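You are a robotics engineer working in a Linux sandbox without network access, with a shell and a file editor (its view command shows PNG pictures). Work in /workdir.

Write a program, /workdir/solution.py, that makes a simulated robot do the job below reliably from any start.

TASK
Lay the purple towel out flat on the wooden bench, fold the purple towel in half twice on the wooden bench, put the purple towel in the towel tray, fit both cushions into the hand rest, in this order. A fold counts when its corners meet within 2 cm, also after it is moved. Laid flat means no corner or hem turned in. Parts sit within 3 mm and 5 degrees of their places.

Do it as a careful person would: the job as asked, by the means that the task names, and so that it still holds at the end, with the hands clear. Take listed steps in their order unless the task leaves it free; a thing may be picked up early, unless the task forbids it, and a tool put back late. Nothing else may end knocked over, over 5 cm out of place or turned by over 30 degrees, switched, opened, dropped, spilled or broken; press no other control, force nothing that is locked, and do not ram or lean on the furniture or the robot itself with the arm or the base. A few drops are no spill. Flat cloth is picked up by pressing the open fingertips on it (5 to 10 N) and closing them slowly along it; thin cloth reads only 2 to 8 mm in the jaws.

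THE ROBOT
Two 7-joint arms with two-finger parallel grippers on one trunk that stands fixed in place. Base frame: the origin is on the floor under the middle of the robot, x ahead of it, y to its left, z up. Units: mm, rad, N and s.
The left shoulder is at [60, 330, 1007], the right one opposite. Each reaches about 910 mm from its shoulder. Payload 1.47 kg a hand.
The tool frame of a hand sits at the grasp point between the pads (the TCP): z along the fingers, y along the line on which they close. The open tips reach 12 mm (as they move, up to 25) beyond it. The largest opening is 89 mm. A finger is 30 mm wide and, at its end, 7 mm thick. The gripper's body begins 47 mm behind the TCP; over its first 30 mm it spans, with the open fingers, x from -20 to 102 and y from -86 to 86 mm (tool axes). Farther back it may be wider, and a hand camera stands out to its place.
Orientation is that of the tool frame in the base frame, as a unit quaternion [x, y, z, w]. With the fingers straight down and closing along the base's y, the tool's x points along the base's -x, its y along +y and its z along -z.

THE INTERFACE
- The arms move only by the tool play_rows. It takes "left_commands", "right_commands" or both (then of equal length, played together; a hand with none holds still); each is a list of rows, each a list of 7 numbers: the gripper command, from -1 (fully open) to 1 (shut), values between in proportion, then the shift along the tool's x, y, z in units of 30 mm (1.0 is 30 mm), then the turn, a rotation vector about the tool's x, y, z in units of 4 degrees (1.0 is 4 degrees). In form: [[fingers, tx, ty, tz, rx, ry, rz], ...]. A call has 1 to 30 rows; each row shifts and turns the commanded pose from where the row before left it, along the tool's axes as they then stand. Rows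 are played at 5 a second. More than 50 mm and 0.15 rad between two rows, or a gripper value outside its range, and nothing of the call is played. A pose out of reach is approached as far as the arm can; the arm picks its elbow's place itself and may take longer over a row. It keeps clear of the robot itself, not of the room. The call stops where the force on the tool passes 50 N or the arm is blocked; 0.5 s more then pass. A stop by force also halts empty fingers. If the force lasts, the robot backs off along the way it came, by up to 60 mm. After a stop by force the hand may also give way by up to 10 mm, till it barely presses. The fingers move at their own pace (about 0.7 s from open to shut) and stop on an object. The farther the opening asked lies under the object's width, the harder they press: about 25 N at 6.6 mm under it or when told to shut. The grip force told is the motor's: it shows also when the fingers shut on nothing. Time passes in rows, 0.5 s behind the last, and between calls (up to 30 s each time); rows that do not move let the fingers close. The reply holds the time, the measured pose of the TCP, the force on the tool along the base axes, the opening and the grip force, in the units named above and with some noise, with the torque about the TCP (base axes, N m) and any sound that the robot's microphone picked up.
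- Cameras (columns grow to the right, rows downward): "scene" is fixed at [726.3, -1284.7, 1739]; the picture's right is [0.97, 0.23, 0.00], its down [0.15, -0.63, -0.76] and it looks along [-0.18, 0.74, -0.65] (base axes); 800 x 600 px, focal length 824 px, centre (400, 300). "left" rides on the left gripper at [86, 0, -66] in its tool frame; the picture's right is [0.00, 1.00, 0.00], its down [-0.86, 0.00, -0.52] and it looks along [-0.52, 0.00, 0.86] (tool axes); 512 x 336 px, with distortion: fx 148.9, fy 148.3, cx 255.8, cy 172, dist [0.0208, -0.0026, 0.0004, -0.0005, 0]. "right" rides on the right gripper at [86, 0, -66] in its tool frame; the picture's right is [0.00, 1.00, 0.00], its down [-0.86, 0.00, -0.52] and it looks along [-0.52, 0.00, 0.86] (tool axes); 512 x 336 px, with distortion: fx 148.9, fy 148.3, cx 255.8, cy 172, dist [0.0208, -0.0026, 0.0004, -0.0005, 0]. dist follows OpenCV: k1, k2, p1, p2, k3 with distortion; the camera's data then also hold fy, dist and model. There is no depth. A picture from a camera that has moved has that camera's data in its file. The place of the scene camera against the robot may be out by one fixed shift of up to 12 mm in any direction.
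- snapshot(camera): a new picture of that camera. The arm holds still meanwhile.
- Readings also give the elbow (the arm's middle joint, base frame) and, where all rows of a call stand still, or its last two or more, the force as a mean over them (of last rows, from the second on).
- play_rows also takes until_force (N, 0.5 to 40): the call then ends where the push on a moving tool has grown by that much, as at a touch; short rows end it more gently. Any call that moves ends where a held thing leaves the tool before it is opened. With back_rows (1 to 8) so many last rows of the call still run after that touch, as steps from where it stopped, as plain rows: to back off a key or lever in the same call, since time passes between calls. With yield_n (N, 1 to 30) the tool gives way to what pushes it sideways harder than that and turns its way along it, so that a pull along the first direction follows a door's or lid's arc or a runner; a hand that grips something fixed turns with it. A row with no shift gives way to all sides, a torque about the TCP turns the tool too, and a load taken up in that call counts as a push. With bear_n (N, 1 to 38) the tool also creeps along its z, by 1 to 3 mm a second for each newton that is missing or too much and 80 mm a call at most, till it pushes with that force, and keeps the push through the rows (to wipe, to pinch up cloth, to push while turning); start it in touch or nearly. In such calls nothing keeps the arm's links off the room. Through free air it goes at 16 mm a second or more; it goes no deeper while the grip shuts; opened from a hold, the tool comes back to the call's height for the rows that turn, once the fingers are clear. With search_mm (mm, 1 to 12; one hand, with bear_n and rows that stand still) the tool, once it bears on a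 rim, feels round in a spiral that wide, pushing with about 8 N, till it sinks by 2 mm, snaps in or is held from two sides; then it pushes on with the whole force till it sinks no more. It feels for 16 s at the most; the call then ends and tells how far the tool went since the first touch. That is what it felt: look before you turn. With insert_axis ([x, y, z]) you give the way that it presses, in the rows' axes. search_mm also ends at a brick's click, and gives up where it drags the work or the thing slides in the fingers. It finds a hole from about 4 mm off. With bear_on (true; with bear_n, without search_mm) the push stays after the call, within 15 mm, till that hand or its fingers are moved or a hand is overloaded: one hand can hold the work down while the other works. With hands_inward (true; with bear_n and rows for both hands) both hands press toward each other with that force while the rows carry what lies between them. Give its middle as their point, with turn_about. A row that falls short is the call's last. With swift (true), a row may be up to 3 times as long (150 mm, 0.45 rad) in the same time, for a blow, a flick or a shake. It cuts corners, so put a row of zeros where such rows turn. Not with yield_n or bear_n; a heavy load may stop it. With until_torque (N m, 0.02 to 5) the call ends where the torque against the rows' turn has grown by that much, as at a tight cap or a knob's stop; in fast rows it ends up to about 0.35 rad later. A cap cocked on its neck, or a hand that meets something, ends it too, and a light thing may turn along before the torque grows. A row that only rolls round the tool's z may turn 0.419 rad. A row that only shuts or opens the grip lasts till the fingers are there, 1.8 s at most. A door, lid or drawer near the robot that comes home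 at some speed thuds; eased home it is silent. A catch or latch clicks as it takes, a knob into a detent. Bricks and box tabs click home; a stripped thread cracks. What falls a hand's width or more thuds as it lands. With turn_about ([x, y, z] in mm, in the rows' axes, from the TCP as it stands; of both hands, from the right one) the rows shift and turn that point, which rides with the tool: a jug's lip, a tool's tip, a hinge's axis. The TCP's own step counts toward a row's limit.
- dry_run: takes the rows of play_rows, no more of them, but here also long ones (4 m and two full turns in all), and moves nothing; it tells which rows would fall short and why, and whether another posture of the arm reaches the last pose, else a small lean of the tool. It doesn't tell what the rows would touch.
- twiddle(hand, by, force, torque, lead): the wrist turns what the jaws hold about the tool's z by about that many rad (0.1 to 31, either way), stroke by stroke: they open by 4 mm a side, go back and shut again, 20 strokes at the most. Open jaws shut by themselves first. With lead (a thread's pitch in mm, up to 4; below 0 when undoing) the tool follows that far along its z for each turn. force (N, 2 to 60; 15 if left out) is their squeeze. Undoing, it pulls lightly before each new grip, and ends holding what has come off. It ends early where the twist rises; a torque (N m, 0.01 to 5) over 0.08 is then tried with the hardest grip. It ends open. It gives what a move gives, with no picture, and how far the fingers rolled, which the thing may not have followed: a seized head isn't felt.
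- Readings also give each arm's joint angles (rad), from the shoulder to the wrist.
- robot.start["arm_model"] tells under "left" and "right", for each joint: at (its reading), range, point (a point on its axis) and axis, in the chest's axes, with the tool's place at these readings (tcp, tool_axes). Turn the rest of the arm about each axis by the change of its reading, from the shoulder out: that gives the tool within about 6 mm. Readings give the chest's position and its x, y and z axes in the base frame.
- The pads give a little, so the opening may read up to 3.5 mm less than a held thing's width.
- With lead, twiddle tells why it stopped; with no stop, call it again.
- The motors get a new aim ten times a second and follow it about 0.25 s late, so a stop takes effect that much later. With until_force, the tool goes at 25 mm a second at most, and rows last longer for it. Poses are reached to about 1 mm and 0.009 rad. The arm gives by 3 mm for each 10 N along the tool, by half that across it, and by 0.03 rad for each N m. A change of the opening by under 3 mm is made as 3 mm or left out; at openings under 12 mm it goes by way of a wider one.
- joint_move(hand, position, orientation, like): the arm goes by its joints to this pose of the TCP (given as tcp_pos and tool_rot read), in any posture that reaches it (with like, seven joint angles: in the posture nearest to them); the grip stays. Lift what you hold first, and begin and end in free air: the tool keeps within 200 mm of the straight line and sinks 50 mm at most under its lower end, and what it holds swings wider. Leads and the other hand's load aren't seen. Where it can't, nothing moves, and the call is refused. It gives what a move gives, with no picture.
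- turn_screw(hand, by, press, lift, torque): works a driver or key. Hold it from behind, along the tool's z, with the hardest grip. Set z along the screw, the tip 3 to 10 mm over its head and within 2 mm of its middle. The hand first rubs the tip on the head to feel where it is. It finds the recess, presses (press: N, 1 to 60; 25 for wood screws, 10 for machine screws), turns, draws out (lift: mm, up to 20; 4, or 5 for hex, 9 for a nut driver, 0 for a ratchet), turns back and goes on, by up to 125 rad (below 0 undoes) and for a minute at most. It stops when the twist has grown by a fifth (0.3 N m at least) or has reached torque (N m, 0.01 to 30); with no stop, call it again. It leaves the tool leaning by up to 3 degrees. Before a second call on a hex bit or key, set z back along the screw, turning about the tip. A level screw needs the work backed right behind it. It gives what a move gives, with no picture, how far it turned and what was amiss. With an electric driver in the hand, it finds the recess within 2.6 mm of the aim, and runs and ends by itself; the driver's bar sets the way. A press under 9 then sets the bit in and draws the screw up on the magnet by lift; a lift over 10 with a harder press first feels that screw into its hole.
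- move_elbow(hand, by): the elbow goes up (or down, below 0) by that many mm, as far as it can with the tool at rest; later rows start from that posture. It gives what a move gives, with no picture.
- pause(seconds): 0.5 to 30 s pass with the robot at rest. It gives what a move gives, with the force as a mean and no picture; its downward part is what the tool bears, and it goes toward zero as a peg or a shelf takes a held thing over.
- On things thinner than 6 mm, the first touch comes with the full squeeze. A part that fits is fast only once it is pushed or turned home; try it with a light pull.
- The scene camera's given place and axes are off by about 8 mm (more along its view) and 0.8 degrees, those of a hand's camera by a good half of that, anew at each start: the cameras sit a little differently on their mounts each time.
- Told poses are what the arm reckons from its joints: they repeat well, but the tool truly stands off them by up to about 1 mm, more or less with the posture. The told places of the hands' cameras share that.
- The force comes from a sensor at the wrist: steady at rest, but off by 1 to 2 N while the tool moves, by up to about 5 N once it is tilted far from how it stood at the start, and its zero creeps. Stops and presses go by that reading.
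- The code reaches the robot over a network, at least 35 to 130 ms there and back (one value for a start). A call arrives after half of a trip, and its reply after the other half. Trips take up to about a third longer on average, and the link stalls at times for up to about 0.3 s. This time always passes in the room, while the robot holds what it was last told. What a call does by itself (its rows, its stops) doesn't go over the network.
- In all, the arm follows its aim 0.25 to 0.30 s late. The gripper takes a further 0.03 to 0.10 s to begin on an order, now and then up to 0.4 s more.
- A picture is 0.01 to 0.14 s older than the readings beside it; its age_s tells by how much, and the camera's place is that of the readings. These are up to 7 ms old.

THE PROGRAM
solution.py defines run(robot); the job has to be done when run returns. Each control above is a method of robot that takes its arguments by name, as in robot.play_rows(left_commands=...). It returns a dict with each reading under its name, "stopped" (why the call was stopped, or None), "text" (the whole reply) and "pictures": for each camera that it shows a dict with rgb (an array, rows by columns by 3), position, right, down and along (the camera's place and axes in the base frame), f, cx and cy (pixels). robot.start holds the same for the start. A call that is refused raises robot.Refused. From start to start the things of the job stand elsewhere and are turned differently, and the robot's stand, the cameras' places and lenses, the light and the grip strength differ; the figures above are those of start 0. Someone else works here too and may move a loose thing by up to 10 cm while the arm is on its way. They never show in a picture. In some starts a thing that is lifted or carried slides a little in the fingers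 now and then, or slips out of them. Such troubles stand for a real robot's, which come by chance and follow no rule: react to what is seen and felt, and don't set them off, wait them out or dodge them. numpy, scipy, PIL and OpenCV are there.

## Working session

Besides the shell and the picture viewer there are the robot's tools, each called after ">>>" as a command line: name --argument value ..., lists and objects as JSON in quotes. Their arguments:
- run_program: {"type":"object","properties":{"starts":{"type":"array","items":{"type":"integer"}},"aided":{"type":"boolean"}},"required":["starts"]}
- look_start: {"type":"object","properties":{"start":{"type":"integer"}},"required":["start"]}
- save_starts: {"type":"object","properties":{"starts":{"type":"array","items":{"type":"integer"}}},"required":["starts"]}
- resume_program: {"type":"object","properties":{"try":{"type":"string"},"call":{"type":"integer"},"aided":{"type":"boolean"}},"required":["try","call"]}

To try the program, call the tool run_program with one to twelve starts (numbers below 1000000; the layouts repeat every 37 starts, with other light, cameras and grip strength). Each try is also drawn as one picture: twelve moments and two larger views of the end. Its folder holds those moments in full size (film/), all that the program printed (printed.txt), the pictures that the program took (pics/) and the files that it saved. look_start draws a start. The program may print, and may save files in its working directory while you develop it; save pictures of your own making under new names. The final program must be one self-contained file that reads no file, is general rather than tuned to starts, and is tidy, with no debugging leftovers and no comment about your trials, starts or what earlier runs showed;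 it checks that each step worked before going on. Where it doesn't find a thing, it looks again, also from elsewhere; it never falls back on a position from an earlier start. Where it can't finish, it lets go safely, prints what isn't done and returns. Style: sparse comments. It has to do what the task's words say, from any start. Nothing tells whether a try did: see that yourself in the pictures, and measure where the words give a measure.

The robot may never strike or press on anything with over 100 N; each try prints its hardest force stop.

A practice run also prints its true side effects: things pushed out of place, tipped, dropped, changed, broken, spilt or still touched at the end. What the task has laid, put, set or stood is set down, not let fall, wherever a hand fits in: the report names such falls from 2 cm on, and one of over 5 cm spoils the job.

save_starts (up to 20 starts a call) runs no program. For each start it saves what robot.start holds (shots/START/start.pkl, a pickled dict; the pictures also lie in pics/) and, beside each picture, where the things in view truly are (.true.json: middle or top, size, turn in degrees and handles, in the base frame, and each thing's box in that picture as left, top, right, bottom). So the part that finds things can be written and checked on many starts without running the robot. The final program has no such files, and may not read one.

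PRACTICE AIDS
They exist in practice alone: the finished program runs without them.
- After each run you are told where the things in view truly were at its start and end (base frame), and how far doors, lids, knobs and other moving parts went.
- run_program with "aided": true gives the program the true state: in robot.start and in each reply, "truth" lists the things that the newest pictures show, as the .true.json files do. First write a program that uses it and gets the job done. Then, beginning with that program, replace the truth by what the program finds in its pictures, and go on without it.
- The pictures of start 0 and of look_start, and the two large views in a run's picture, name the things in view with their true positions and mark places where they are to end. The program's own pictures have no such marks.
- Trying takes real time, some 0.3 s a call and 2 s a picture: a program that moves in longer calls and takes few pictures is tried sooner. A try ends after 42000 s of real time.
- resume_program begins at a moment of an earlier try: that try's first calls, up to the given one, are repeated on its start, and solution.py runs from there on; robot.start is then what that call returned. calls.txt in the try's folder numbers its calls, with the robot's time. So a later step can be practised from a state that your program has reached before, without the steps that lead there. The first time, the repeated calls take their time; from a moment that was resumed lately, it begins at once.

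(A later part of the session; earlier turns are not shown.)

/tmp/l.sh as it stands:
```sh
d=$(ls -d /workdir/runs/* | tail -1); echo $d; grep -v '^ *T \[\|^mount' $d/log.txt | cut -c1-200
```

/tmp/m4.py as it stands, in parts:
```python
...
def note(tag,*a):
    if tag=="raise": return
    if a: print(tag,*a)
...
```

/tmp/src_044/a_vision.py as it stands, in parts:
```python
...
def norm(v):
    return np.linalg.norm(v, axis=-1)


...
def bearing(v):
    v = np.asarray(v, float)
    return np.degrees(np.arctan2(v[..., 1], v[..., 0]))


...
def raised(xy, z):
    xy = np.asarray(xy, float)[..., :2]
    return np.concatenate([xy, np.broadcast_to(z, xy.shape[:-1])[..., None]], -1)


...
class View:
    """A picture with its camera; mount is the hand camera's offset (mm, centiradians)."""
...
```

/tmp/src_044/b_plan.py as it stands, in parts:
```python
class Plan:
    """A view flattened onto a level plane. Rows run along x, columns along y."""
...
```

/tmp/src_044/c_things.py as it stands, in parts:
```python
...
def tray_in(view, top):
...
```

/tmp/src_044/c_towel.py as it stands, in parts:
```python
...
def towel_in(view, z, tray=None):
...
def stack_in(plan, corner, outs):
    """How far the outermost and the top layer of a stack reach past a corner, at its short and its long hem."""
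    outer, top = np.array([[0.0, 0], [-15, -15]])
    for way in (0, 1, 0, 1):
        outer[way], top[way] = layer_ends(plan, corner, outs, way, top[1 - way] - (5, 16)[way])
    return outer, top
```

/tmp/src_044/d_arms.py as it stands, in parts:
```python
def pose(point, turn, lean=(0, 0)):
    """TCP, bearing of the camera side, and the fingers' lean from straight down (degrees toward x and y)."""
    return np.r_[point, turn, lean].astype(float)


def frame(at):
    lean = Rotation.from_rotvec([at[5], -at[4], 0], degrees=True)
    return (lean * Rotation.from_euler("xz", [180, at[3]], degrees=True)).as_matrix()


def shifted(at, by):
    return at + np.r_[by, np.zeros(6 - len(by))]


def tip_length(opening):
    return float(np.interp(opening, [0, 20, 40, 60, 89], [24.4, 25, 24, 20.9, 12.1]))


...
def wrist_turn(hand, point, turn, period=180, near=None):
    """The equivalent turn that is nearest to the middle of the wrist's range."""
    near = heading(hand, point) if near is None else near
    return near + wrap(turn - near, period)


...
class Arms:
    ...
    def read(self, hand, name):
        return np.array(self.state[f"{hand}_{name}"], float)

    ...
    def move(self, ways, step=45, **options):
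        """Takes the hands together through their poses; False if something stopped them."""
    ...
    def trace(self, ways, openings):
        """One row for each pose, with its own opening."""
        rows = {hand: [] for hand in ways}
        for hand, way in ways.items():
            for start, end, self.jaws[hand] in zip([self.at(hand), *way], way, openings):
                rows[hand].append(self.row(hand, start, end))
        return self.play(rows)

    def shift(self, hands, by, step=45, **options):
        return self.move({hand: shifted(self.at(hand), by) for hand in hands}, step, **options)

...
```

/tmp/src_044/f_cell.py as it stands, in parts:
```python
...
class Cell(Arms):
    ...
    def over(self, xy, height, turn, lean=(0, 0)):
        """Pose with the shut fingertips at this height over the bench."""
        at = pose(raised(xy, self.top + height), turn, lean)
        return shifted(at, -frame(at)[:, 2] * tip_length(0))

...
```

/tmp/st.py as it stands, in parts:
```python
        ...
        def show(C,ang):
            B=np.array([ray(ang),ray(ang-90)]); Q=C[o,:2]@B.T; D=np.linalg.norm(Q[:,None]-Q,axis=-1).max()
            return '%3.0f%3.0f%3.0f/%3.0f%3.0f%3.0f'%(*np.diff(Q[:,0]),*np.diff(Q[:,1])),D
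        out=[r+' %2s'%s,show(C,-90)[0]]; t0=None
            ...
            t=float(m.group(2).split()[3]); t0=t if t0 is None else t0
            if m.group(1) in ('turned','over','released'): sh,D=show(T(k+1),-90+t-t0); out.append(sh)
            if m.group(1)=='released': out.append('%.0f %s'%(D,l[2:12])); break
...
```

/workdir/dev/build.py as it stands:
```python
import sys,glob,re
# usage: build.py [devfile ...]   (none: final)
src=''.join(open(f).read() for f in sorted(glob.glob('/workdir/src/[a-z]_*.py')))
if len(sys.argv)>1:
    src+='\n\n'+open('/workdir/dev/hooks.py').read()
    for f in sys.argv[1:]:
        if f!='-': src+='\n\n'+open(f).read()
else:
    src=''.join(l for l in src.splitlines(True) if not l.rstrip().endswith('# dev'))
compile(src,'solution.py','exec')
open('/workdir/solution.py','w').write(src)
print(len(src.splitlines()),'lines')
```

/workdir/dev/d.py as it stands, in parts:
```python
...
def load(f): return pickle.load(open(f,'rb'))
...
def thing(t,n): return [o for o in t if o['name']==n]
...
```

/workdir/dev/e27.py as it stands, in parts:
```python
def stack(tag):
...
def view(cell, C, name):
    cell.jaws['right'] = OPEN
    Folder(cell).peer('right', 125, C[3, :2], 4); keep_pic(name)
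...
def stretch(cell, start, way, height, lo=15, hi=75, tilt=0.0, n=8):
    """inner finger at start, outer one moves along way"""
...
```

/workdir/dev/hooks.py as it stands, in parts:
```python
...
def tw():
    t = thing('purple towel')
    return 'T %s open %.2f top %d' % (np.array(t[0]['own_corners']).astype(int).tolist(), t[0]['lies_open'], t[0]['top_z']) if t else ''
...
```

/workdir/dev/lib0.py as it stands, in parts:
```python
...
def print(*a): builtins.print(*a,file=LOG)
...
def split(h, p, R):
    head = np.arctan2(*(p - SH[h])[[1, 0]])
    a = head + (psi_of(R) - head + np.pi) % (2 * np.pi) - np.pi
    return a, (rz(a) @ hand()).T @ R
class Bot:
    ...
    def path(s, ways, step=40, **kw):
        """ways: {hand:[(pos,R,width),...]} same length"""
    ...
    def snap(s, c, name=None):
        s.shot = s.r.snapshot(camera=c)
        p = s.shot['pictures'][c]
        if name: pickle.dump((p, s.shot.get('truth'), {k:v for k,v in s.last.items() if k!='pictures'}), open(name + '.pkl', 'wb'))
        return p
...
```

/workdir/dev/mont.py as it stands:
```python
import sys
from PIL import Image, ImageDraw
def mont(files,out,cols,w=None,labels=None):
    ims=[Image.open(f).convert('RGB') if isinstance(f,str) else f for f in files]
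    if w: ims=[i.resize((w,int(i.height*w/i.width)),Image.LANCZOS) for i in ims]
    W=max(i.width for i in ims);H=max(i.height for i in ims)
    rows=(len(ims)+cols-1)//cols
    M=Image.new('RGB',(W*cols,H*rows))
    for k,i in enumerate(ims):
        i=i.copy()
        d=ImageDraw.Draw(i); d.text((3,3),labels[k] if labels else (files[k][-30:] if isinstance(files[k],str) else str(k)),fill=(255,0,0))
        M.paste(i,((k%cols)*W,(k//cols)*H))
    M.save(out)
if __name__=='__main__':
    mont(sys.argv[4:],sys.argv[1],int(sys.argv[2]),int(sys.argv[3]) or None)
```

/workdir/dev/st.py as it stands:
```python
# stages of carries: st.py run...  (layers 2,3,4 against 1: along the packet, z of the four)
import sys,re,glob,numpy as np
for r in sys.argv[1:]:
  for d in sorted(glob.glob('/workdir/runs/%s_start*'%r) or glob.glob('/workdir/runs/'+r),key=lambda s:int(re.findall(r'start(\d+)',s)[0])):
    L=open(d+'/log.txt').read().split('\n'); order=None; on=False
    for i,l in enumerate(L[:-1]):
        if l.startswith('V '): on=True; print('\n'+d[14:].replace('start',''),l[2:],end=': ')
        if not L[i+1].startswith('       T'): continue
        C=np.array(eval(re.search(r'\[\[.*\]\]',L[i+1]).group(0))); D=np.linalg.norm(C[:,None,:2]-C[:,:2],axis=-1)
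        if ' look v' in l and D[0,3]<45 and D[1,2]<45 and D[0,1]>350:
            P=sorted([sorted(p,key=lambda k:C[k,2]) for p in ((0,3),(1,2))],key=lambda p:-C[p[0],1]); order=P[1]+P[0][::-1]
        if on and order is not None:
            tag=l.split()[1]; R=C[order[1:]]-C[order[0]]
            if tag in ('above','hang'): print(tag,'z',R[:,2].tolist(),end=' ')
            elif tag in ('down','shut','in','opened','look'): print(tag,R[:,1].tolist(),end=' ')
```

>>> resume_program --try "044_start109" --call 114 --aided true

```text
start 109: the program ran to its end; ended at 261 s after 21 calls; force stops 0; side effects: none; picture: runs/048_start109/film.png
truly, at the start (base frame, mm): purple towel middle [380.0, 243.0, 762.0], its own corners [[303.0, 310.0, 743.0], [369.0, 189.0, 743.0], [483.0, 181.0, 743.0], [354.0, 322.0, 757.0]], 26% lying open; wooden bench top [630.0, -95.0, 740.0], turned 90.0 degrees; mani tray top [400.0, -450.0, 744.0], turned -88.0 degrees; hand rest middle [739.0, -498.0, 769.0], turned -163.0 degrees; cushion middle [605.0, -364.0, 756.0], turned -84.0 degrees; cushion middle [588.0, -482.0, 756.0], turned -86.0 degrees; towel tray middle [400.0, -450.0, 751.0], turned -88.0 degrees
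truly, at the end (base frame, mm): purple towel middle [371.0, -451.0, 759.0], its own corners [[270.0, -402.0, 759.0], [274.0, -397.0, 754.0], [270.0, -383.0, 747.0], [286.0, -396.0, 768.0]], 26% lying open; wooden bench top [630.0, -95.0, 740.0], turned 90.0 degrees; mani tray top [400.0, -450.0, 744.0], turned -88.0 degrees; hand rest middle [739.0, -498.0, 769.0], turned -163.0 degrees; cushion middle [605.0, -364.0, 756.0], turned -84.0 degrees; cushion middle [588.0, -482.0, 756.0], turned -86.0 degrees; towel tray middle [400.0, -450.0, 751.0], turned -88.0 degrees
```

```bash
cd /workdir; sh /tmp/l.sh
```

```text
/workdir/runs/048_start109
R start D 26.8 rel4 [[24, 13], [17, -1], [20, -5]] z [3, 10, 15, 22] L4 [77.8 65.8] tray [400.0, -450.0] -88.0
[3] press t=238.2 wall=25 r [ 405.1 -414.1  787.4  -88.1    0.1   -0.1] sw0 F[-0.4  0.6  0.9] w14.4 g0
[4] wiped t=240.5 wall=54 r [ 375.2 -415.6  778.9  -87.9    0.2    0.2] sw0 F[0.6 0.3 1.3] w75.3 g0
R under D 25.0 rel4 [[19, 16], [13, 0], [17, -3]] z [3, 11, 17, 24] L4 [90.9 61.2] tray [400.0, -450.0] -88.0
R stretch 95 D 24.2 rel4 [[18, 16], [12, 0], [16, -3]] z [3, 10, 15, 23] L4 [92.9 61.3] tray [400.0, -450.0] -88.0
[9] press t=244.6 wall=80 r [ 445.2 -417.1  788.   -87.9   -0.2   -0.1] sw2 F[0.  0.4 0.7] w14.8 g0
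[10] wiped t=246.9 wall=110 r [ 414.9 -418.4  778.9  -88.2    0.4    0.2] sw0 F[0.7 0.  1.4] w74.9 g0
R under D 23.9 rel4 [[20, 14], [12, -1], [16, -4]] z [3, 10, 15, 23] L4 [101.   59.6] tray [400.0, -450.0] -88.0
R stretch 150 D 23.0 rel4 [[19, 14], [12, -1], [15, -4]] z [3, 10, 15, 23] L4 [102.   59.6] tray [400.0, -450.0] -88.0
[15] press t=251.0 wall=140 r [ 381.2 -420.8  787.7  -88.2    0.    -0.2] sw1 F[-0.2  0.1  0.9] w15.2 g0
[16] wiped t=253.3 wall=174 r [ 351.3 -422.7  778.8  -88.1    0.2    0. ] sw2 F[0.8 0.2 1.9] w74.9 g0
R under D 21.3 rel4 [[16, 15], [12, 0], [15, -4]] z [3, 11, 17, 22] L4 [112.1  56.9] tray [400.0, -450.0] -88.0
R stretch 95 D 20.6 rel4 [[16, 14], [12, -1], [16, -5]] z [3, 10, 15, 24] L4 [112.   57.9] tray [400.0, -450.0] -88.0
```

```bash
cd /workdir && cat >> dev/e27.py <<'E'
def square(cell, stop, way, height, by, n=6, low=1.5):
    """outer finger's pad stands at stop, inner one draws the top along way"""
    turn = wrist_turn('right', stop, bearing(way) + 90)
    ops = np.linspace(88, 88 - by, n); st = []
    for o in ops:
        lean = np.arcsin((height - low) / (o + 7))
        at = pose(raised(stop - way * o / 2 * np.cos(lean), 744 + low + (7 + o / 2) * np.sin(lean)), turn, -way * np.degrees(lean))
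        st.append(shifted(at, -frame(at)[:, 2] * tip_length(o)))
    cell.jaws['right'] = 88
    cell.move({'right': shifted(st[0], [0, 0, 45])}, 25)
    cell.move({'right': st[0]}, 10); note('press'); stack('down')
    cell.trace({'right': st}, ops); note('wiped'); stack('under'); snap('right', 'sq')
    cell.shift(['right'], raised(way * 4, 40), 15)
E
cat > dev/x.py <<'E'
def trial(cell):
    C, outs = stack('start')
    for w in (0, 1):
        Q = (C[:, :2] - C[3, :2]) @ outs.T
        stop = C[3, :2] + (Q[:, w].max() + 5) * outs[w] - 25 * outs[1 - w]
        square(cell, stop, outs[w], 18, Q[:, w].max() + 2)
        C, outs = stack('square %d' % w)
    view(cell, C, 'end')
E
python3 dev/build.py dev/e27.py dev/x.py
```

```text
1670 lines
```

>>> resume_program --try "044_start109" --call 114 --aided true

```text
start 109: the program ran to its end; ended at 256 s after 19 calls; force stops 0; side effects: none; picture: runs/049_start109/film.png
truly, at the start (base frame, mm): purple towel middle [380.0, 243.0, 762.0], its own corners [[303.0, 310.0, 743.0], [369.0, 189.0, 743.0], [483.0, 181.0, 743.0], [354.0, 322.0, 757.0]], 26% lying open; wooden bench top [630.0, -95.0, 740.0], turned 90.0 degrees; mani tray top [400.0, -450.0, 744.0], turned -88.0 degrees; hand rest middle [739.0, -498.0, 769.0], turned -163.0 degrees; cushion middle [605.0, -364.0, 756.0], turned -84.0 degrees; cushion middle [588.0, -482.0, 756.0], turned -86.0 degrees; towel tray middle [400.0, -450.0, 751.0], turned -88.0 degrees
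truly, at the end (base frame, mm): purple towel middle [375.0, -438.0, 758.0], its own corners [[276.0, -383.0, 757.0], [281.0, -376.0, 754.0], [274.0, -364.0, 747.0], [294.0, -377.0, 768.0]], 25% lying open; wooden bench top [630.0, -95.0, 740.0], turned 90.0 degrees; mani tray top [400.0, -450.0, 744.0], turned -88.0 degrees; hand rest middle [739.0, -498.0, 769.0], turned -163.0 degrees; cushion middle [605.0, -364.0, 756.0], turned -84.0 degrees; cushion middle [588.0, -482.0, 756.0], turned -86.0 degrees; towel tray middle [400.0, -450.0, 751.0], turned -88.0 degrees
```

```bash
cd /workdir; sh /tmp/l.sh
```

```text
/workdir/runs/049_start109
R start D 26.8 rel4 [[24, 13], [17, -1], [20, -5]] z [3, 10, 15, 22] L4 [77.8 65.8] tray [400.0, -450.0] -88.0
[3] press t=238.5 wall=21 r [ 333.3 -411.3  766.5  -87.6    9.9    0.2] sw4 F[-0.5  0.1  0.2] w88.9 g0
R down D 26.8 rel4 [[24, 13], [17, -1], [20, -5]] z [3, 10, 15, 23] L4 [77.8 65.8] tray [400.0, -450.0] -88.0
[5] wiped t=240.4 wall=47 r [ 317.8 -411.7  773.8  -88.2   13.7    0.5] sw2 F[-0.2 -0.1  0.2] w61.6 g1
R under D 26.8 rel4 [[24, 13], [17, 2], [19, -1]] z [10, 19, 24, 51] L4 [89.  60.1] tray [400.0, -450.0] -88.0
R square 0 D 30.4 rel4 [[26, 15], [20, 2], [9, -7]] z [3, 11, 50, 40] L4 [100.1  57.5] tray [400.0, -450.0] -88.0
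[11] press t=247.4 wall=93 r [ 325.  -416.5  766.8    1.8    0.4  -10.3] sw5 F[-0.7 -0.1  1. ] w88.1 g1
R down D 24.2 rel4 [[18, 16], [12, 1], [17, -5]] z [3, 11, 13, 25] L4 [108.1  56.8] tray [400.0, -450.0] -88.0
[13] wiped t=249.7 wall=125 r [ 322.6 -406.7  772.1    2.     0.3  -12.1] sw7 F[-0.3  0.7  0.8] w71.0 g1
R under D 24.0 rel4 [[16, 18], [12, 6], [18, 0]] z [10, 20, 21, 38] L4 [102.6  71.6] tray [400.0, -450.0] -88.0
R square 1 D 23.9 rel4 [[20, 14], [13, 1], [18, -5]] z [3, 10, 13, 24] L4 [103.4  76.7] tray [400.0, -450.0] -88.0
```

```bash
cd /workdir && python3 - <<'E'
from PIL import Image
import glob
fs=sorted(glob.glob('runs/049_start109/pics/*right.png'))[-3:]+['runs/049_start109/film/'+sorted(__import__('os').listdir('runs/049_start109/film'))[4]]
print(fs)
W=Image.new('RGB',(1280,840))
for i,f in enumerate(fs):
    im=Image.open(f).convert('RGB')
    im=im.crop((96,60,416,270)).resize((640,420),Image.BICUBIC) if i<3 else im.resize((640,420))
    W.paste(im,(640*(i%2),420*(i//2)))
W.save('view/a.png')
E
```

```text
['runs/049_start109/pics/150_right.png', 'runs/049_start109/pics/158_right.png', 'runs/049_start109/pics/162_right.png', 'runs/049_start109/film/04_241s.png']
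```

View /workdir/view/a.png

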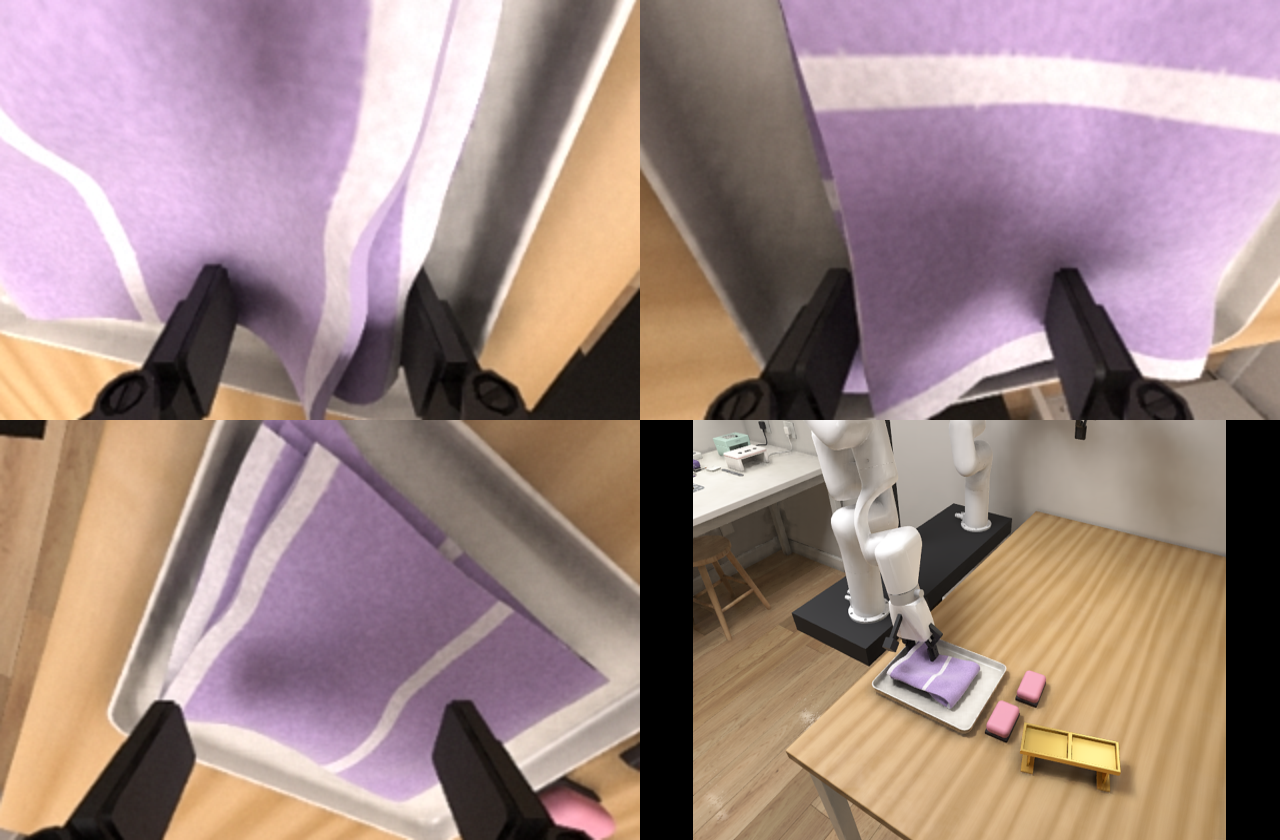

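```bash
cd /workdir && cat > dev/x.py <<'E'
def trial(cell):
    C, outs = stack('start')
    stretch(cell, C[3, :2] - (105, 22) @ outs, outs[0], 17.5, lo=14, hi=86, tilt=3)
    C, outs = stack('u')
    stretch(cell, C[3, :2] - (25, 100) @ outs, outs[1], 17.5, lo=14, hi=86, tilt=3)
    C, outs = stack('v')
    stretch(cell, C[3, :2] - (85, 22) @ outs, outs[0], 15, lo=14, hi=76, tilt=3)
    C, outs = stack('u deep')
    view(cell, C, 'end')
E
python3 dev/build.py dev/e27.py dev/x.py
```

```text
1671 lines
```

>>> resume_program --try "044_start109" --call 114 --aided true

```text
start 109: the program ran to its end; ended at 266 s after 21 calls; force stops 0; side effects: none; picture: runs/050_start109/film.png
truly, at the start (base frame, mm): purple towel middle [380.0, 243.0, 762.0], its own corners [[303.0, 310.0, 743.0], [369.0, 189.0, 743.0], [483.0, 181.0, 743.0], [354.0, 322.0, 757.0]], 26% lying open; wooden bench top [630.0, -95.0, 740.0], turned 90.0 degrees; mani tray top [400.0, -450.0, 744.0], turned -88.0 degrees; hand rest middle [739.0, -498.0, 769.0], turned -163.0 degrees; cushion middle [605.0, -364.0, 756.0], turned -84.0 degrees; cushion middle [588.0, -482.0, 756.0], turned -86.0 degrees; towel tray middle [400.0, -450.0, 751.0], turned -88.0 degrees
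truly, at the end (base frame, mm): purple towel middle [388.0, -446.0, 758.0], its own corners [[292.0, -388.0, 759.0], [298.0, -381.0, 754.0], [292.0, -366.0, 747.0], [309.0, -382.0, 768.0]], 27% lying open; wooden bench top [630.0, -95.0, 740.0], turned 90.0 degrees; mani tray top [400.0, -450.0, 744.0], turned -88.0 degrees; hand rest middle [739.0, -498.0, 769.0], turned -163.0 degrees; cushion middle [605.0, -364.0, 756.0], turned -84.0 degrees; cushion middle [588.0, -482.0, 756.0], turned -86.0 degrees; towel tray middle [400.0, -450.0, 751.0], turned -88.0 degrees
```

```bash
cd /workdir; sh /tmp/l.sh
```

```text
/workdir/runs/050_start109
R start D 26.8 rel4 [[24, 13], [17, -1], [20, -5]] z [3, 10, 15, 22] L4 [77.8 65.8] tray [400.0, -450.0] -88.0
[3] press t=238.3 wall=24 r [ 418.8 -406.1  786.7  -88.    -8.3   -0.6] sw1 F[-0.4  0.4  1.1] w13.7 g0
[4] wiped t=240.5 wall=51 r [ 379.9 -407.3  774.6  -87.9   -1.7   -0.1] sw0 F[0.6 0.2 1.6] w86.6 g0
R under D 24.1 rel4 [[17, 17], [12, 1], [15, -2]] z [3, 10, 17, 20] L4 [83.8 65. ] tray [400.0, -450.0] -88.0
R u D 24.2 rel4 [[18, 16], [13, 0], [16, -3]] z [3, 10, 15, 23] L4 [83.7 66. ] tray [400.0, -450.0] -88.0
[9] press t=246.9 wall=89 r [ 342.1 -479.2  786.5    2.3   -0.5    8.1] sw0 F[-0.2 -0.3  2.5] w13.7 g0
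[10] wiped t=249.1 wall=124 r [ 340.5 -439.9  774.8    1.7    0.2    2. ] sw0 F[ 0.  -0.8  1.8] w86.6 g0
R under D 23.0 rel4 [[19, 14], [14, -2], [19, -8]] z [3, 9, 14, 19] L4 [82.5 73.9] tray [400.0, -450.0] -88.0
R v D 23.4 rel4 [[17, 16], [12, 0], [18, -6]] z [3, 10, 14, 22] L4 [83.5 73. ] tray [400.0, -450.0] -88.0
[15] press t=255.4 wall=162 r [ 393.3 -399.5  784.9  -87.7   -8.3   -0.3] sw0 F[0.1 1.1 2.9] w13.7 g0
[16] wiped t=257.7 wall=196 r [ 360.6 -400.5  776.   -88.2   -1.7    0.1] sw0 F[1.2 0.9 3.9] w76.0 g1
R under D 23.4 rel4 [[14, 19], [10, 2], [15, -4]] z [4, 9, 14, 19] L4 [87.6 70.1] tray [400.0, -450.0] -88.0
R u deep D 23.3 rel4 [[16, 17], [11, 1], [17, -5]] z [3, 10, 15, 24] L4 [88.6 71.1] tray [400.0, -450.0] -88.0
```

```bash
cd /workdir && cat > dev/x.py <<'E'
def trial(cell):
    C, outs = stack('start')
    start = C[3, :2] - (60, 45) @ outs
    cell.jaws['right'] = 40
    turn = wrist_turn('right', start, bearing(outs[0]) + 90)
    cell.move({'right': cell.over(start, 60, turn)}, 25)
    cell.move({'right': cell.over(start, 16 + 4, turn)}, 8); note('press')
    for by in (27, 8, 7):
        cell.shift(['right'], outs[1] * by, 5); note('wiped'); stack('under')
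    snap('right', 'wall')
    cell.shift(['right'], outs[1] * -34, 5); note('back'); stack('under')
    cell.shift(['right'], [0, 0, 35], 15)
    C, outs = stack('wall')
    stretch(cell, C[3, :2] - (105, 22) @ outs, outs[0], 17.5, lo=14, hi=86, tilt=3)
    C, outs = stack('u')
E
python3 dev/build.py dev/e27.py dev/x.py
```

```text
1677 lines
```

>>> resume_program --try "044_start109" --call 114 --aided true

```text
start 109: the program ran to its end; ended at 253 s after 20 calls; force stops 0; side effects: none; picture: runs/051_start109/film.png
truly, at the start (base frame, mm): purple towel middle [380.0, 243.0, 762.0], its own corners [[303.0, 310.0, 743.0], [369.0, 189.0, 743.0], [483.0, 181.0, 743.0], [354.0, 322.0, 757.0]], 26% lying open; wooden bench top [630.0, -95.0, 740.0], turned 90.0 degrees; mani tray top [400.0, -450.0, 744.0], turned -88.0 degrees; hand rest middle [739.0, -498.0, 769.0], turned -163.0 degrees; cushion middle [605.0, -364.0, 756.0], turned -84.0 degrees; cushion middle [588.0, -482.0, 756.0], turned -86.0 degrees; towel tray middle [400.0, -450.0, 751.0], turned -88.0 degrees
truly, at the end (base frame, mm): purple towel middle [393.0, -444.0, 757.0], its own corners [[294.0, -390.0, 759.0], [298.0, -385.0, 754.0], [293.0, -375.0, 748.0], [311.0, -385.0, 767.0]], 26% lying open; wooden bench top [630.0, -95.0, 740.0], turned 90.0 degrees; mani tray top [400.0, -448.0, 744.0], turned -88.0 degrees; hand rest middle [739.0, -498.0, 769.0], turned -163.0 degrees; cushion middle [605.0, -364.0, 756.0], turned -84.0 degrees; cushion middle [588.0, -482.0, 756.0], turned -86.0 degrees; towel tray middle [400.0, -448.0, 751.0], turned -88.0 degrees
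```

```bash
cd /workdir; sh /tmp/l.sh
```

```text
/workdir/runs/051_start109
R start D 26.8 rel4 [[24, 13], [17, -1], [20, -5]] z [3, 10, 15, 22] L4 [77.8 65.8] tray [400.0, -450.0] -88.0
[3] press t=238.3 wall=35 r [ 381.6 -429.5  785.3  -87.9   -0.2   -0. ] sw1 F[-0.4  0.   2. ] w40.2 g0
[4] wiped t=240.2 wall=64 r [ 380.4 -402.4  785.3  -87.9   -0.2   -0.1] sw1 F[-0.7 -0.7  1.7] w40.2 g0
R under D 26.0 rel4 [[24, 11], [18, -1], [21, -5]] z [3, 10, 15, 25] L4 [77.9 90.8] tray [400.0, -450.0] -88.0
[6] wiped t=241.3 wall=82 r [ 379.9 -394.5  785.7  -87.7   -0.1   -0.1] sw2 F[-0.1 -0.8  1.4] w40.2 g0
R under D 23.2 rel4 [[23, 4], [18, -1], [21, -5]] z [3, 10, 15, 25] L4 [78.6 97.8] tray [400.0, -450.0] -88.0
[8] wiped t=242.4 wall=99 r [ 380.1 -387.6  785.2  -87.9   -0.2   -0.1] sw2 F[-0.3 -1.2  1.7] w40.2 g0
R under D 23.0 rel4 [[23, 2], [18, -1], [21, -5]] z [3, 10, 15, 25] L4 [78.6 99.8] tray [400.0, -448.0] -88.0
[11] back t=244.8 wall=132 r [ 381.1 -421.4  785.5  -87.9   -0.2   -0. ] sw1 F[0.1 1.1 1.4] w40.2 g0
R under D 24.4 rel4 [[23, 9], [18, -1], [21, -5]] z [3, 10, 15, 25] L4 [77.7 67.8] tray [400.0, -448.0] -88.0
R wall D 22.5 rel4 [[21, 9], [16, -1], [19, -5]] z [4, 10, 15, 22] L4 [80.7 67.9] tray [400.0, -448.0] -88.0
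[16] press t=248.9 wall=154 r [ 415.8 -400.9  786.2  -87.9   -8.5   -0.1] sw2 F[0.1 0.2 1.7] w13.7 g0
[17] wiped t=251.1 wall=177 r [ 376.9 -403.2  775.2  -88.1   -1.5   -0.1] sw1 F[0.6 0.  1.6] w86.2 g1
R under D 20.1 rel4 [[18, 10], [13, -1], [17, -5]] z [3, 10, 16, 20] L4 [86.7 67.1] tray [400.0, -448.0] -88.0
R u D 20.6 rel4 [[18, 11], [13, 0], [17, -4]] z [4, 10, 15, 23] L4 [86.7 66.1] tray [400.0, -448.0] -88.0
```

```bash
cd /workdir && sed -e "s/in ('turned','over','released')/in ('shut','turned','gate','over','in','released')/" -e "s/return '%3.0f%3.0f%3.0f\/%3.0f%3.0f%3.0f'%(\*np.diff(Q\[:,0\]),\*np.diff(Q\[:,1\])),D/return '%3.0f\/%3.0f%3.0f%3.0f'%(np.diff(Q[:,0])[0],*np.diff(Q[:,1])),D/" /tmp/st.py > /tmp/st2.py; echo 'u21/v21 v32 v43: before|shut|turned|gate|over|in|released'; python3 /tmp/st2.py 041 042 043; for s in 21 23 14 18; do grep -h '\] \(down\|shut\|turned\|gate\|over\) .*r \[' runs/043_start$s/log.txt | tail -5 | cut -c1-130; done
```

```text
u21/v21 v32 v43: before|shut|turned|gate|over|in|released
041  0 |  7/  0  3 -1 |  7/  0  3 -4 |  6/ -0  1 -0 |  7/ -1  3  3 |  4/ -2  5 10 | -1/ -6  2  0 | -0/ -6  3  1 |19 None None
041  0 |  4/  2  2 -4 |  4/  2  3 -6 |  5/  2  2 -1 |  4/  2  4 -0 |  6/ -1  5  9 |  5/ -1  2 -6 |  5/ -1  0 -4 |12 None None
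041  3 |  1/  3 -6 -5 |  1/  3 -6 -4 |  2/  3 -4  7 |  4/  5 -3 10 |  4/  5 -2 17 |  2/  4 -4  4 |  2/  4 -5  4 |21 None None
041  3 |  3/ -2  1 -1 |  3/ -2  1 -2 |  1/ -3  2  2 |  1/ -8  2  1 | -7/-25  2  5 | -6/-35 -0-12 | -3/-34 -1-11 |48 None None
041  6 |  3/ -3  6 -7 |  4/ -4  6 -5 |  4/ -3  7  6 |  5/ -2  7  9 |  5/ -1  6 13 |  5/ -4  6  1 |  5/ -4  5  3 |23 None None
041  6 |  0/  5 -3 -5 |  0/  6 -3 -4 |  0/  5 -1  6 |  2/  7 -1 11 |  5/  3  0 12 |  3/  4  1  1 |  3/  3  0  3 |27 None None
041 10 |  6/  0 -1 -6 |  6/ -1  0  1 |  5/ -1  2  8 |  6/  2  4 10 |  6/  1  7 14 |  4/  1  4  3 |  4/  0  3  5 |17 None None
041 10 | 10/ -2 -3 -3 |  9/ -2 -3 -7 |  4/ -5 -4  6 |  4/ -4 -4  2 |  2/-14 -3  8 |  4/-16 -5 -4 |  5/-14 -6 -5 |33 None None
041 15 |  0/  6 -2 -4 | -0/  6 -3 -4 |  2/  6 -0 -1 |  2/  7  4 -0 |  3/  3  7  4 |  2/  3  3 -7 |  2/  3  2 -4 |16 None None
041 17 |  8/  4 -1 -4 |  8/  4 -1 -1 |  8/  4  1  1 |  8/  5  4  1 | 11/  4  3  9 |  7/  2  0 -6 |  7/  2 -1 -5 |12 None None
041 28 | -1/  3  1  2 | -1/  3  1  4 | -1/  5  3 13 | -1/  7  4 14 |  1/  5  4 18 |  1/  4  2  5 |  1/  3  1  7 |21 None None
041 28 |  0/  0 -1 -3 |  0/  0 -1 -0 | -1/  0 -4  3 | -1/ -2 -1  3 | -7/ -8 -1 14 | -6/-11  1  4 | -7/-10 -3  7 |23 None None
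041 33 |  5/  1  3 -6 |  5/  1  4 -6 |  6/ -1  4 -5 |  6/  2  7 -1 |  6/  2  2  9 |  4/  2  3 -1 |  4/  0  4 -2 |14 None None
041 54 |  6/  0  2 -4 |  7/ -0  2 -4 |  5/ -1  1  2 |  5/ -2  2  6 |  4/ -4  2 16 | -1/ -7  3  1 | -3/ -7  1  4 |21 None None
041 63 |  5/  1  6  2 |  5/  0  7 -2 |  5/  0  6 -0 |  5/ -1  7  3 |  2/ -1  8  8 | -1/ -6  4  1 | -1/ -5  4  2 |19 None None
041 63 |  7/  0 -1 -3 |  7/  0  3 -3 |  6/ -2  4  1 |  6/ -1  6  3 |  6/ -5  7  7 |  7/ -7  4 -2 |  6/ -6  2 -1 |13 None None
041 71 |  5/  2 -1 -3 |  4/  2  1 -0 |  5/  1  1  7 |  5/  2  4  7 |  7/ -0  5 13 |  7/ -0 -0  1 |  7/ -1 -0  2 |15 None None
041 71 |  2/  1  1 -2 |  2/  2  2 -0 |  2/  1  1  6 |  4/  2  5  9 |  3/ -2  8 13 |  1/ -3  2  3 |  2/ -4  2  4 |15 None None
042  1 | 10/ -1  1 -3 | 10/ -2  2 -7 |  3/ -3  1 10 |  5/ -4  3  6 | -0/-12  1 11 |  2/-13  2 -3 |  2/-15  2 -2 |19 None 
042  2 | 14/ -1  2-12 | 13/ -3  4-10 | 12/ -5  7 -4 | 13/ -2 11 -1 | 14/ -4 10  3 | 14/ -4  7 -5 | 13/ -4  6 -3 |15 None 
042  7 |  4/ -2 -6  7 |  4/ -2 -7  7 |  3/ -1 -7  9 |  7/-12 -3  7 | -0/-19-11 12 | -3/-32-11  6 |  2/-28-11  6 |41 None 
042  8 | 10/ -2  6 -7 | 10/ -1  6 -7 | 10/ -3  8  2 | 10/ -2 11  5 | 10/ -1 12  9 |  8/ -2  7 -2 |  8/ -2  7 -1 |18 None 
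042  9 |  7/ -5  2 -4 |  7/ -5  3 -6 |  4/ -6  1 -2 |  2/-24  1 -3 | -7/-23  2 -1 | -5/-29  1 -7 | -1/-25  1 -8 |35 None 
042 11 | 12/ -2  2-10 | 11/ -2  4-10 |  9/ -4  8 -7 | 10/ -1 12 -4 | 11/ -2 13  2 | 11/ -1  7 -7 | 11/ -3  8 -7 |11 None 
042 12 |  7/ -4  8 -7 |  7/ -3  7 -7 |  7/ -4  9 -3 |  7/ -4 11  2 |  4/-12 12  7 |  4/-15  8 -4 |  4/-16  9 -4 |16 None 
042 13 |  8/  0 -4 -1 |  8/  0 -4  1 |  7/ -2-12  6 |  8/  1 -7  9 |  7/ -2 -2 13 |  7/ -3 -3  8 |  7/ -3 -2  8 |21 None 
042 14 |  4/ -3 -2  4 |  4/ -4 -2  5 |  2/ -5 -1 19 |  6/ -8  3 16 |  4/-22  5 21 |  5/-26  2 18 |  4/-26  1 19 |30 None 
042 16 | 10/ -1  4 -3 | 11/ -2  4 -0 | 10/ -5  4  8 | 10/ -2  9  8 | 11/ -2  7 10 | 10/ -3  4  3 | 10/ -3  3  5 |20 None 
043  1 |  9/ -1  7 -9 |  9/ -2  8 -6 |  7/ -3  9  7 |  9/  0 10  9 | 10/ -0 14 12 |  9/ -2 13  1 |  9/ -2 13  1 |21 78 
043  9 |  5/  3  4 -6 |  6/  3  4-12 |  7/  2  4 -6 |  6/  0  6  1 |  6/ -5 10  8 |  6/ -7  6-11 |  5/ -8  5-11 |15 78 
043 14 |  2/ -2  1 -4 |  2/ -2  1 -1 |  1/  1  2  4 |  1/  1  7  5 |  1/ -0  4 14 | -1/ -3  4 -3 | -1/ -3  2  0 |17 72 
043 18 |  5/ -3  8 -6 |  6/ -3 10 -6 |  5/ -2 10  0 |  5/ -2 14  6 |  5/ -1 14  8 |  4/ -2  8 -3 |  3/ -3  7 -0 |17 72 
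043 21 |  8/ -4 10 -6 |  8/ -4 11 -7 |  8/ -4 12 -8 |  8/ -7 14 -1 | -1/-12 15  1 | -2/-14  9 -4 | -2/-15 10 -4 |15 78 
043 23 | 10/ -2  5-10 |  9/ -3  7 -8 |  8/ -5  6  1 |  8/ -8  9  4 | -0/-13 11  8 |  1/-16  7 -1 |  2/-17  6 -0 |19 78 
043 24 |  4/  2  5 -5 |  4/  1  5 -3 |  5/  0  1  8 |  5/  2  7 12 |  5/  5 18 15 |  2/  2 14  3 |  2/  2 11  6 |21 72 
[106] down t=210.5 wall=1259 r [528.  -93.1 760.1  88.7  -7.9   0.3] sw2 F[ 0.9 -0.2  2.6] w88.8 g0
[108] shut t=218.2 wall=1365 r [503.9 -92.2 771.4  88.5 -26.8   0.8] sw0 F[ 1.3 -1.1  5.1] w16.3 g24
[109] turned t=222.6 wall=1440 r [ 530.4 -117.9  786.6   -0.6    0.6   11.1] sw7 F[-0.4 -0.1  0.3] w15.1 g20
[110] gate t=226.0 wall=1494 r [ 338.3 -275.9  820.2   -0.8   -0.3  -15.6] sw6 F[ 0.4  0.7 -0.1] w14.8 g21
[111] over t=228.7 wall=1539 r [ 362.9 -423.9  818.1   -0.9   -0.4  -16.1] sw10 F[ 0.5  0.5 -0.2] w14.8 g20
[104] down t=192.8 wall=1117 r [524.  -87.9 760.8  85.2  -7.5   0.9] sw1 F[ 0.2 -1.5  3.3] w88.9 g1
[106] shut t=200.2 wall=1228 r [500.  -85.8 771.3  84.9 -26.5   2.6] sw0 F[ 0.4 -1.4  5.2] w15.1 g28
[107] turned t=205.2 wall=1312 r [ 519.4 -121.8  787.7  -14.1    2.7   11. ] sw7 F[0.6 0.  0.3] w14.0 g24
[108] gate t=207.9 wall=1354 r [ 384.  -240.9  819.9  -14.6   -4.   -15.1] sw2 F[ 0.2 -0.7 -0.3] w13.3 g22
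[109] over t=210.5 wall=1393 r [ 372.9 -387.9  820.7  -14.4   -3.9  -15.9] sw8 F[-0.2 -0.3 -0.2] w13.3 g23
[115] down t=239.3 wall=1437 r [538.2 -96.4 759.7  89.8  -7.9  -0.1] sw2 F[-0.2 -0.1  3.6] w88.8 g1
[117] shut t=246.5 wall=1548 r [515.2 -96.4 770.6  90.1 -26.8   0.4] sw0 F[-1.   0.6  6.4] w14.8 g26
[118] turned t=251.1 wall=1634 r [ 538.  -127.2  787.    -4.1    1.    11.9] sw8 F[0.1 0.3 0.4] w13.7 g23
[119] gate t=253.7 wall=1680 r [ 358.9 -187.7  818.7   -4.8   -0.9  -11.6] sw2 F[ 0.6  0.3 -0.5] w13.7 g22
[120] over t=256.4 wall=1731 r [ 371.6 -336.8  819.    -5.    -1.2  -12.4] sw8 F[ 0.2  0.6 -0.2] w13.7 g22
[136] down t=249.8 wall=1395 r [540.7 -91.7 759.3  81.   -7.8   1. ] sw3 F[ 0.4 -0.8  3.5] w88.8 g1
[138] shut t=257.3 wall=1491 r [517.6 -86.1 770.4  81.1 -26.6   4.4] sw1 F[-0.7  0.7  6.4] w17.2 g28
[139] turned t=262.7 wall=1587 r [ 537.4 -120.5  785.7  -13.5    3.2   11.8] sw9 F[ 0.1 -1.   1.7] w14.4 g21
[140] gate t=265.7 wall=1638 r [ 471.8 -340.3  818.8  -14.6   -3.1  -11.5] sw4 F[ 0.3 -0.2  0.2] w13.9 g20
[141] over t=268.3 wall=1685 r [ 464.1 -489.2  818.3  -14.    -2.7  -11.8] sw7 F[ 0.5  0.1 -0.3] w13.9 g20
```

```bash
cd /workdir && cat > /tmp/w1.py <<'E'
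exec(open('/workdir/dev/d.py').read())
np.set_printoptions(precision=0,legacy='1.25')
rows=[];ims=[]
for f in sorted(glob.glob('/workdir/runs/04[123]*/k*_4r.pkl')):
    p,t,m,corner,outs=load(f); C=np.array(thing(t,'purple towel')[0]['own_corners'],float)
    if corner[1]>-230: continue
    k=int(np.argmin(C[:,2]))
    if C[k,2]>750: k=int(np.argmax(C[:,2]))^1
    Q=C[[k,3-k,(3-k)^1,k^1],:2]@outs.T; D=norm(Q[:,None]-Q).max(); Q=Q-Q[3]
    best=None
    for g in sorted(glob.glob(os.path.dirname(f)+'/v*.pkl')):
        p2,t2,m2=load(g); C2=np.array(thing(t2,'purple towel')[0]['own_corners'],float)
        if np.abs(C2-C).max()<3 and (best is None): best=(p2,m2)
    if best is None: continue
    v=View(*best); tray=tray_in(v,740); tw=towel_in(v,760,tray); S=(tw.plan.xy[tw.mask]-corner)@outs.T
    W=[np.ptp(S[np.abs(S[:,0]-u)<4,1]) for u in (-45,-80,-120,-160)]
    v=View(p,m); o,tp=stack_in(Plan(v,corner-90,corner+90,760,.5),corner,outs)
    rows.append((Q[:3,1].min(),'%s D%2.0f u %s v %s  meas %s  W %s'%(f.split('/')[3],D,Q[:3,0],Q[:3,1],o-tp,np.array(W))))
for _,r in sorted(rows): print(r)
E
python3 /tmp/w1.py
```

```text
042_start14 D30 u [16. 23. 25.] v [  8. -18. -17.]  meas [18. 10.]  W [146. 142. 142. 141.]
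043_start24 D21 u [10. 12. 21.] v [-18. -16.  -4.]  meas [21.  0.]  W [140. 135. 134. 140.]
043_start1 D21 u [ 7. 16. 13.] v [-12. -13.   0.]  meas [13.  0.]  W [136. 129. 134. 140.]
041_start28 D21 u [15. 15. 21.] v [-9. -6. -4.]  meas [20.  0.]  W [138. 134. 138. 139.]
042_start16 D20 u [ 3. 14. 19.] v [-5. -8. -6.]  meas [20.  0.]  W [137. 130. 132. 136.]
041_start6 D23 u [15. 20. 23.] v [-4. -7. -2.]  meas [24.  0.]  W [138. 133. 133. 136.]
043_start18 D17 u [ 7. 10. 17.] v [-3. -7.  1.]  meas [17.  0.]  W [137. 132. 131. 136.]
042_start13 D21 u [-4.  3. 17.] v [-3. -5. -6.]  meas [16.  0.]  W [131. 128. 131. 134.]
041_start10 D17 u [12. 16. 17.] v [-6. -5. -2.]  meas [16.  0.]  W [136. 132. 136. 139.]
041_start6 D27 u [ 6.  9. 27.] v [-5. -2. -1.]  meas [28.  0.]  W [134. 126. 124. 130.]
042_start8 D18 u [ 9. 17. 18.] v [-3. -5.  2.]  meas [18.  0.]  W [138. 135. 138. 122.]
042_start12 D16 u [ 4.  9. 16.] v [11. -5.  4.]  meas [18.  8.]  W [145. 140. 143. 116.]
043_start21 D15 u [7. 8. 9.] v [10. -5.  6.]  meas [12.  7.]  W [132. 125. 132. 137.]
043_start23 D19 u [15. 19. 16.] v [12. -4.  2.]  meas [18. 10.]  W [134. 130. 133. 138.]
041_start63 D19 u [16. 16. 19.] v [ 1. -4. -0.]  meas [18.  0.]  W [133. 129. 135. 131.]
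042_start7 D41 u [ 2.  7. 17.] v [34.  6. -4.]  meas [18. 37.]  W [170. 165. 158. 149.]
041_start54 D21 u [10.  9. 21.] v [ 3. -4. -1.]  meas [23.  4.]  W [136. 132. 130. 137.]
041_start3 D21 u [13. 15. 21.] v [-3.  1. -3.]  meas [23.  0.]  W [136. 129. 123. 126.]
041_start28 D23 u [ 8.  4. 23.] v [ 9. -3. -1.]  meas [24.  8.]  W [140. 140. 138. 139.]
042_start2 D15 u [-1. 12. 14.] v [ 1. -2.  3.]  meas [14.  3.]  W [135. 133. 136. 139.]
041_start33 D14 u [-0.  4. 13.] v [-2. -1.  4.]  meas [14.  2.]  W [136. 132. 133. 137.]
043_start14 D17 u [ 8.  7. 17.] v [ 2. -1.  3.]  meas [18.  2.]  W [133. 131. 135. 139.]
041_start71 D15 u [11. 14. 15.] v [ 2. -1.  1.]  meas [16.  2.]  W [131. 132. 136. 139.]
041_start0 D19 u [16. 17. 19.] v [ 5. -1.  2.]  meas [22.  2.]  W [137. 134. 134. 139.]
042_start11 D11 u [-1. 10.  7.] v [ 2. -1.  8.]  meas [12.  7.]  W [133. 130. 135. 140.]
041_start71 D15 u [ 4. 11. 15.] v [ 0. -0. -0.]  meas [14.  4.]  W [136. 131. 136. 140.]
041_start63 D13 u [ 3. 10. 13.] v [ 5. -0.  3.]  meas [14.  4.]  W [131. 125. 130. 136.]
042_start1 D19 u [10. 14. 19.] v [16.  1.  4.]  meas [20. 16.]  W [143. 140. 144. 144.]
041_start15 D16 u [12. 13. 14.] v [2. 5. 7.]  meas [17.  6.]  W [136. 131. 130. 137.]
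041_start17 D12 u [-1.  7. 11.] v [4. 6. 6.]  meas [0. 8.]  W [127. 123. 131. 139.]
041_start0 D12 u [ 3.  8. 10.] v [6. 6. 6.]  meas [13.  6.]  W [135. 129. 133. 139.]
043_start9 D15 u [-0.  6.  8.] v [14.  8. 13.]  meas [ 0. 18.]  W [131. 125. 129. 139.]
042_start9 D35 u [ 8. 10. 10.] v [34.  9. 10.]  meas [20. 37.]  W [163. 159. 157. 150.]
041_start10 D33 u [15. 23. 31.] v [29. 16. 12.]  meas [30. 30.]  W [150. 151. 148. 148.]
041_start3 D48 u [-4.  3.  6.] v [47. 14. 14.]  meas [ 0. 32.]  W [164. 159. 152. 146.]
```

```bash
cd /workdir && python3 - <<'E'
import glob,os,json,numpy as np
from PIL import Image,ImageDraw
ims=[]
for s,lo,hi in ((101,330,400),(104,1090,1160)):
    fs=sorted(glob.glob('runs/044_start%d/pics/*.png'%s),key=lambda f:int(os.path.basename(f).split('_')[0]))
    fs=[f for f in fs if lo<=int(os.path.basename(f).split('_')[0])<=hi]
    print([(os.path.basename(f)[:-4],round(json.load(open(f[:-4]+'.json'))['position'][2]-740)) for f in fs])
    k=max(i for i,f in enumerate(fs) if 'left' in f and 290<json.load(open(f[:-4]+'.json'))['position'][2]-740<330)
    for f in fs[k:k+3]:
        im=Image.open(f).convert('RGB').crop((106,40,406,270)).resize((420,322),Image.BICUBIC); ImageDraw.Draw(im).text((4,4),f[14:],fill='red'); ims.append(im)
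W=Image.new('RGB',(1260,644))
for i,im in enumerate(ims): W.paste(im,(420*(i%3),322*(i//3)))
W.save('view/a.png')
E
```

```text
[('334_left', 153), ('336_right', 151), ('341_left', 301), ('347_left', 104), ('352_left', 152), ('357_right', 331), ('359_left', 301), ('376_right', 299), ('378_right', 298), ('380_right', 381), ('394_left', 380)]
[('1091_right', 151), ('1097_left', 300), ('1105_left', 101), ('1110_left', 152), ('1113_right', 330), ('1115_left', 301), ('1131_right', 301), ('1133_right', 299), ('1135_right', 379), ('1148_left', 379), ('1160_left', 379)]
```

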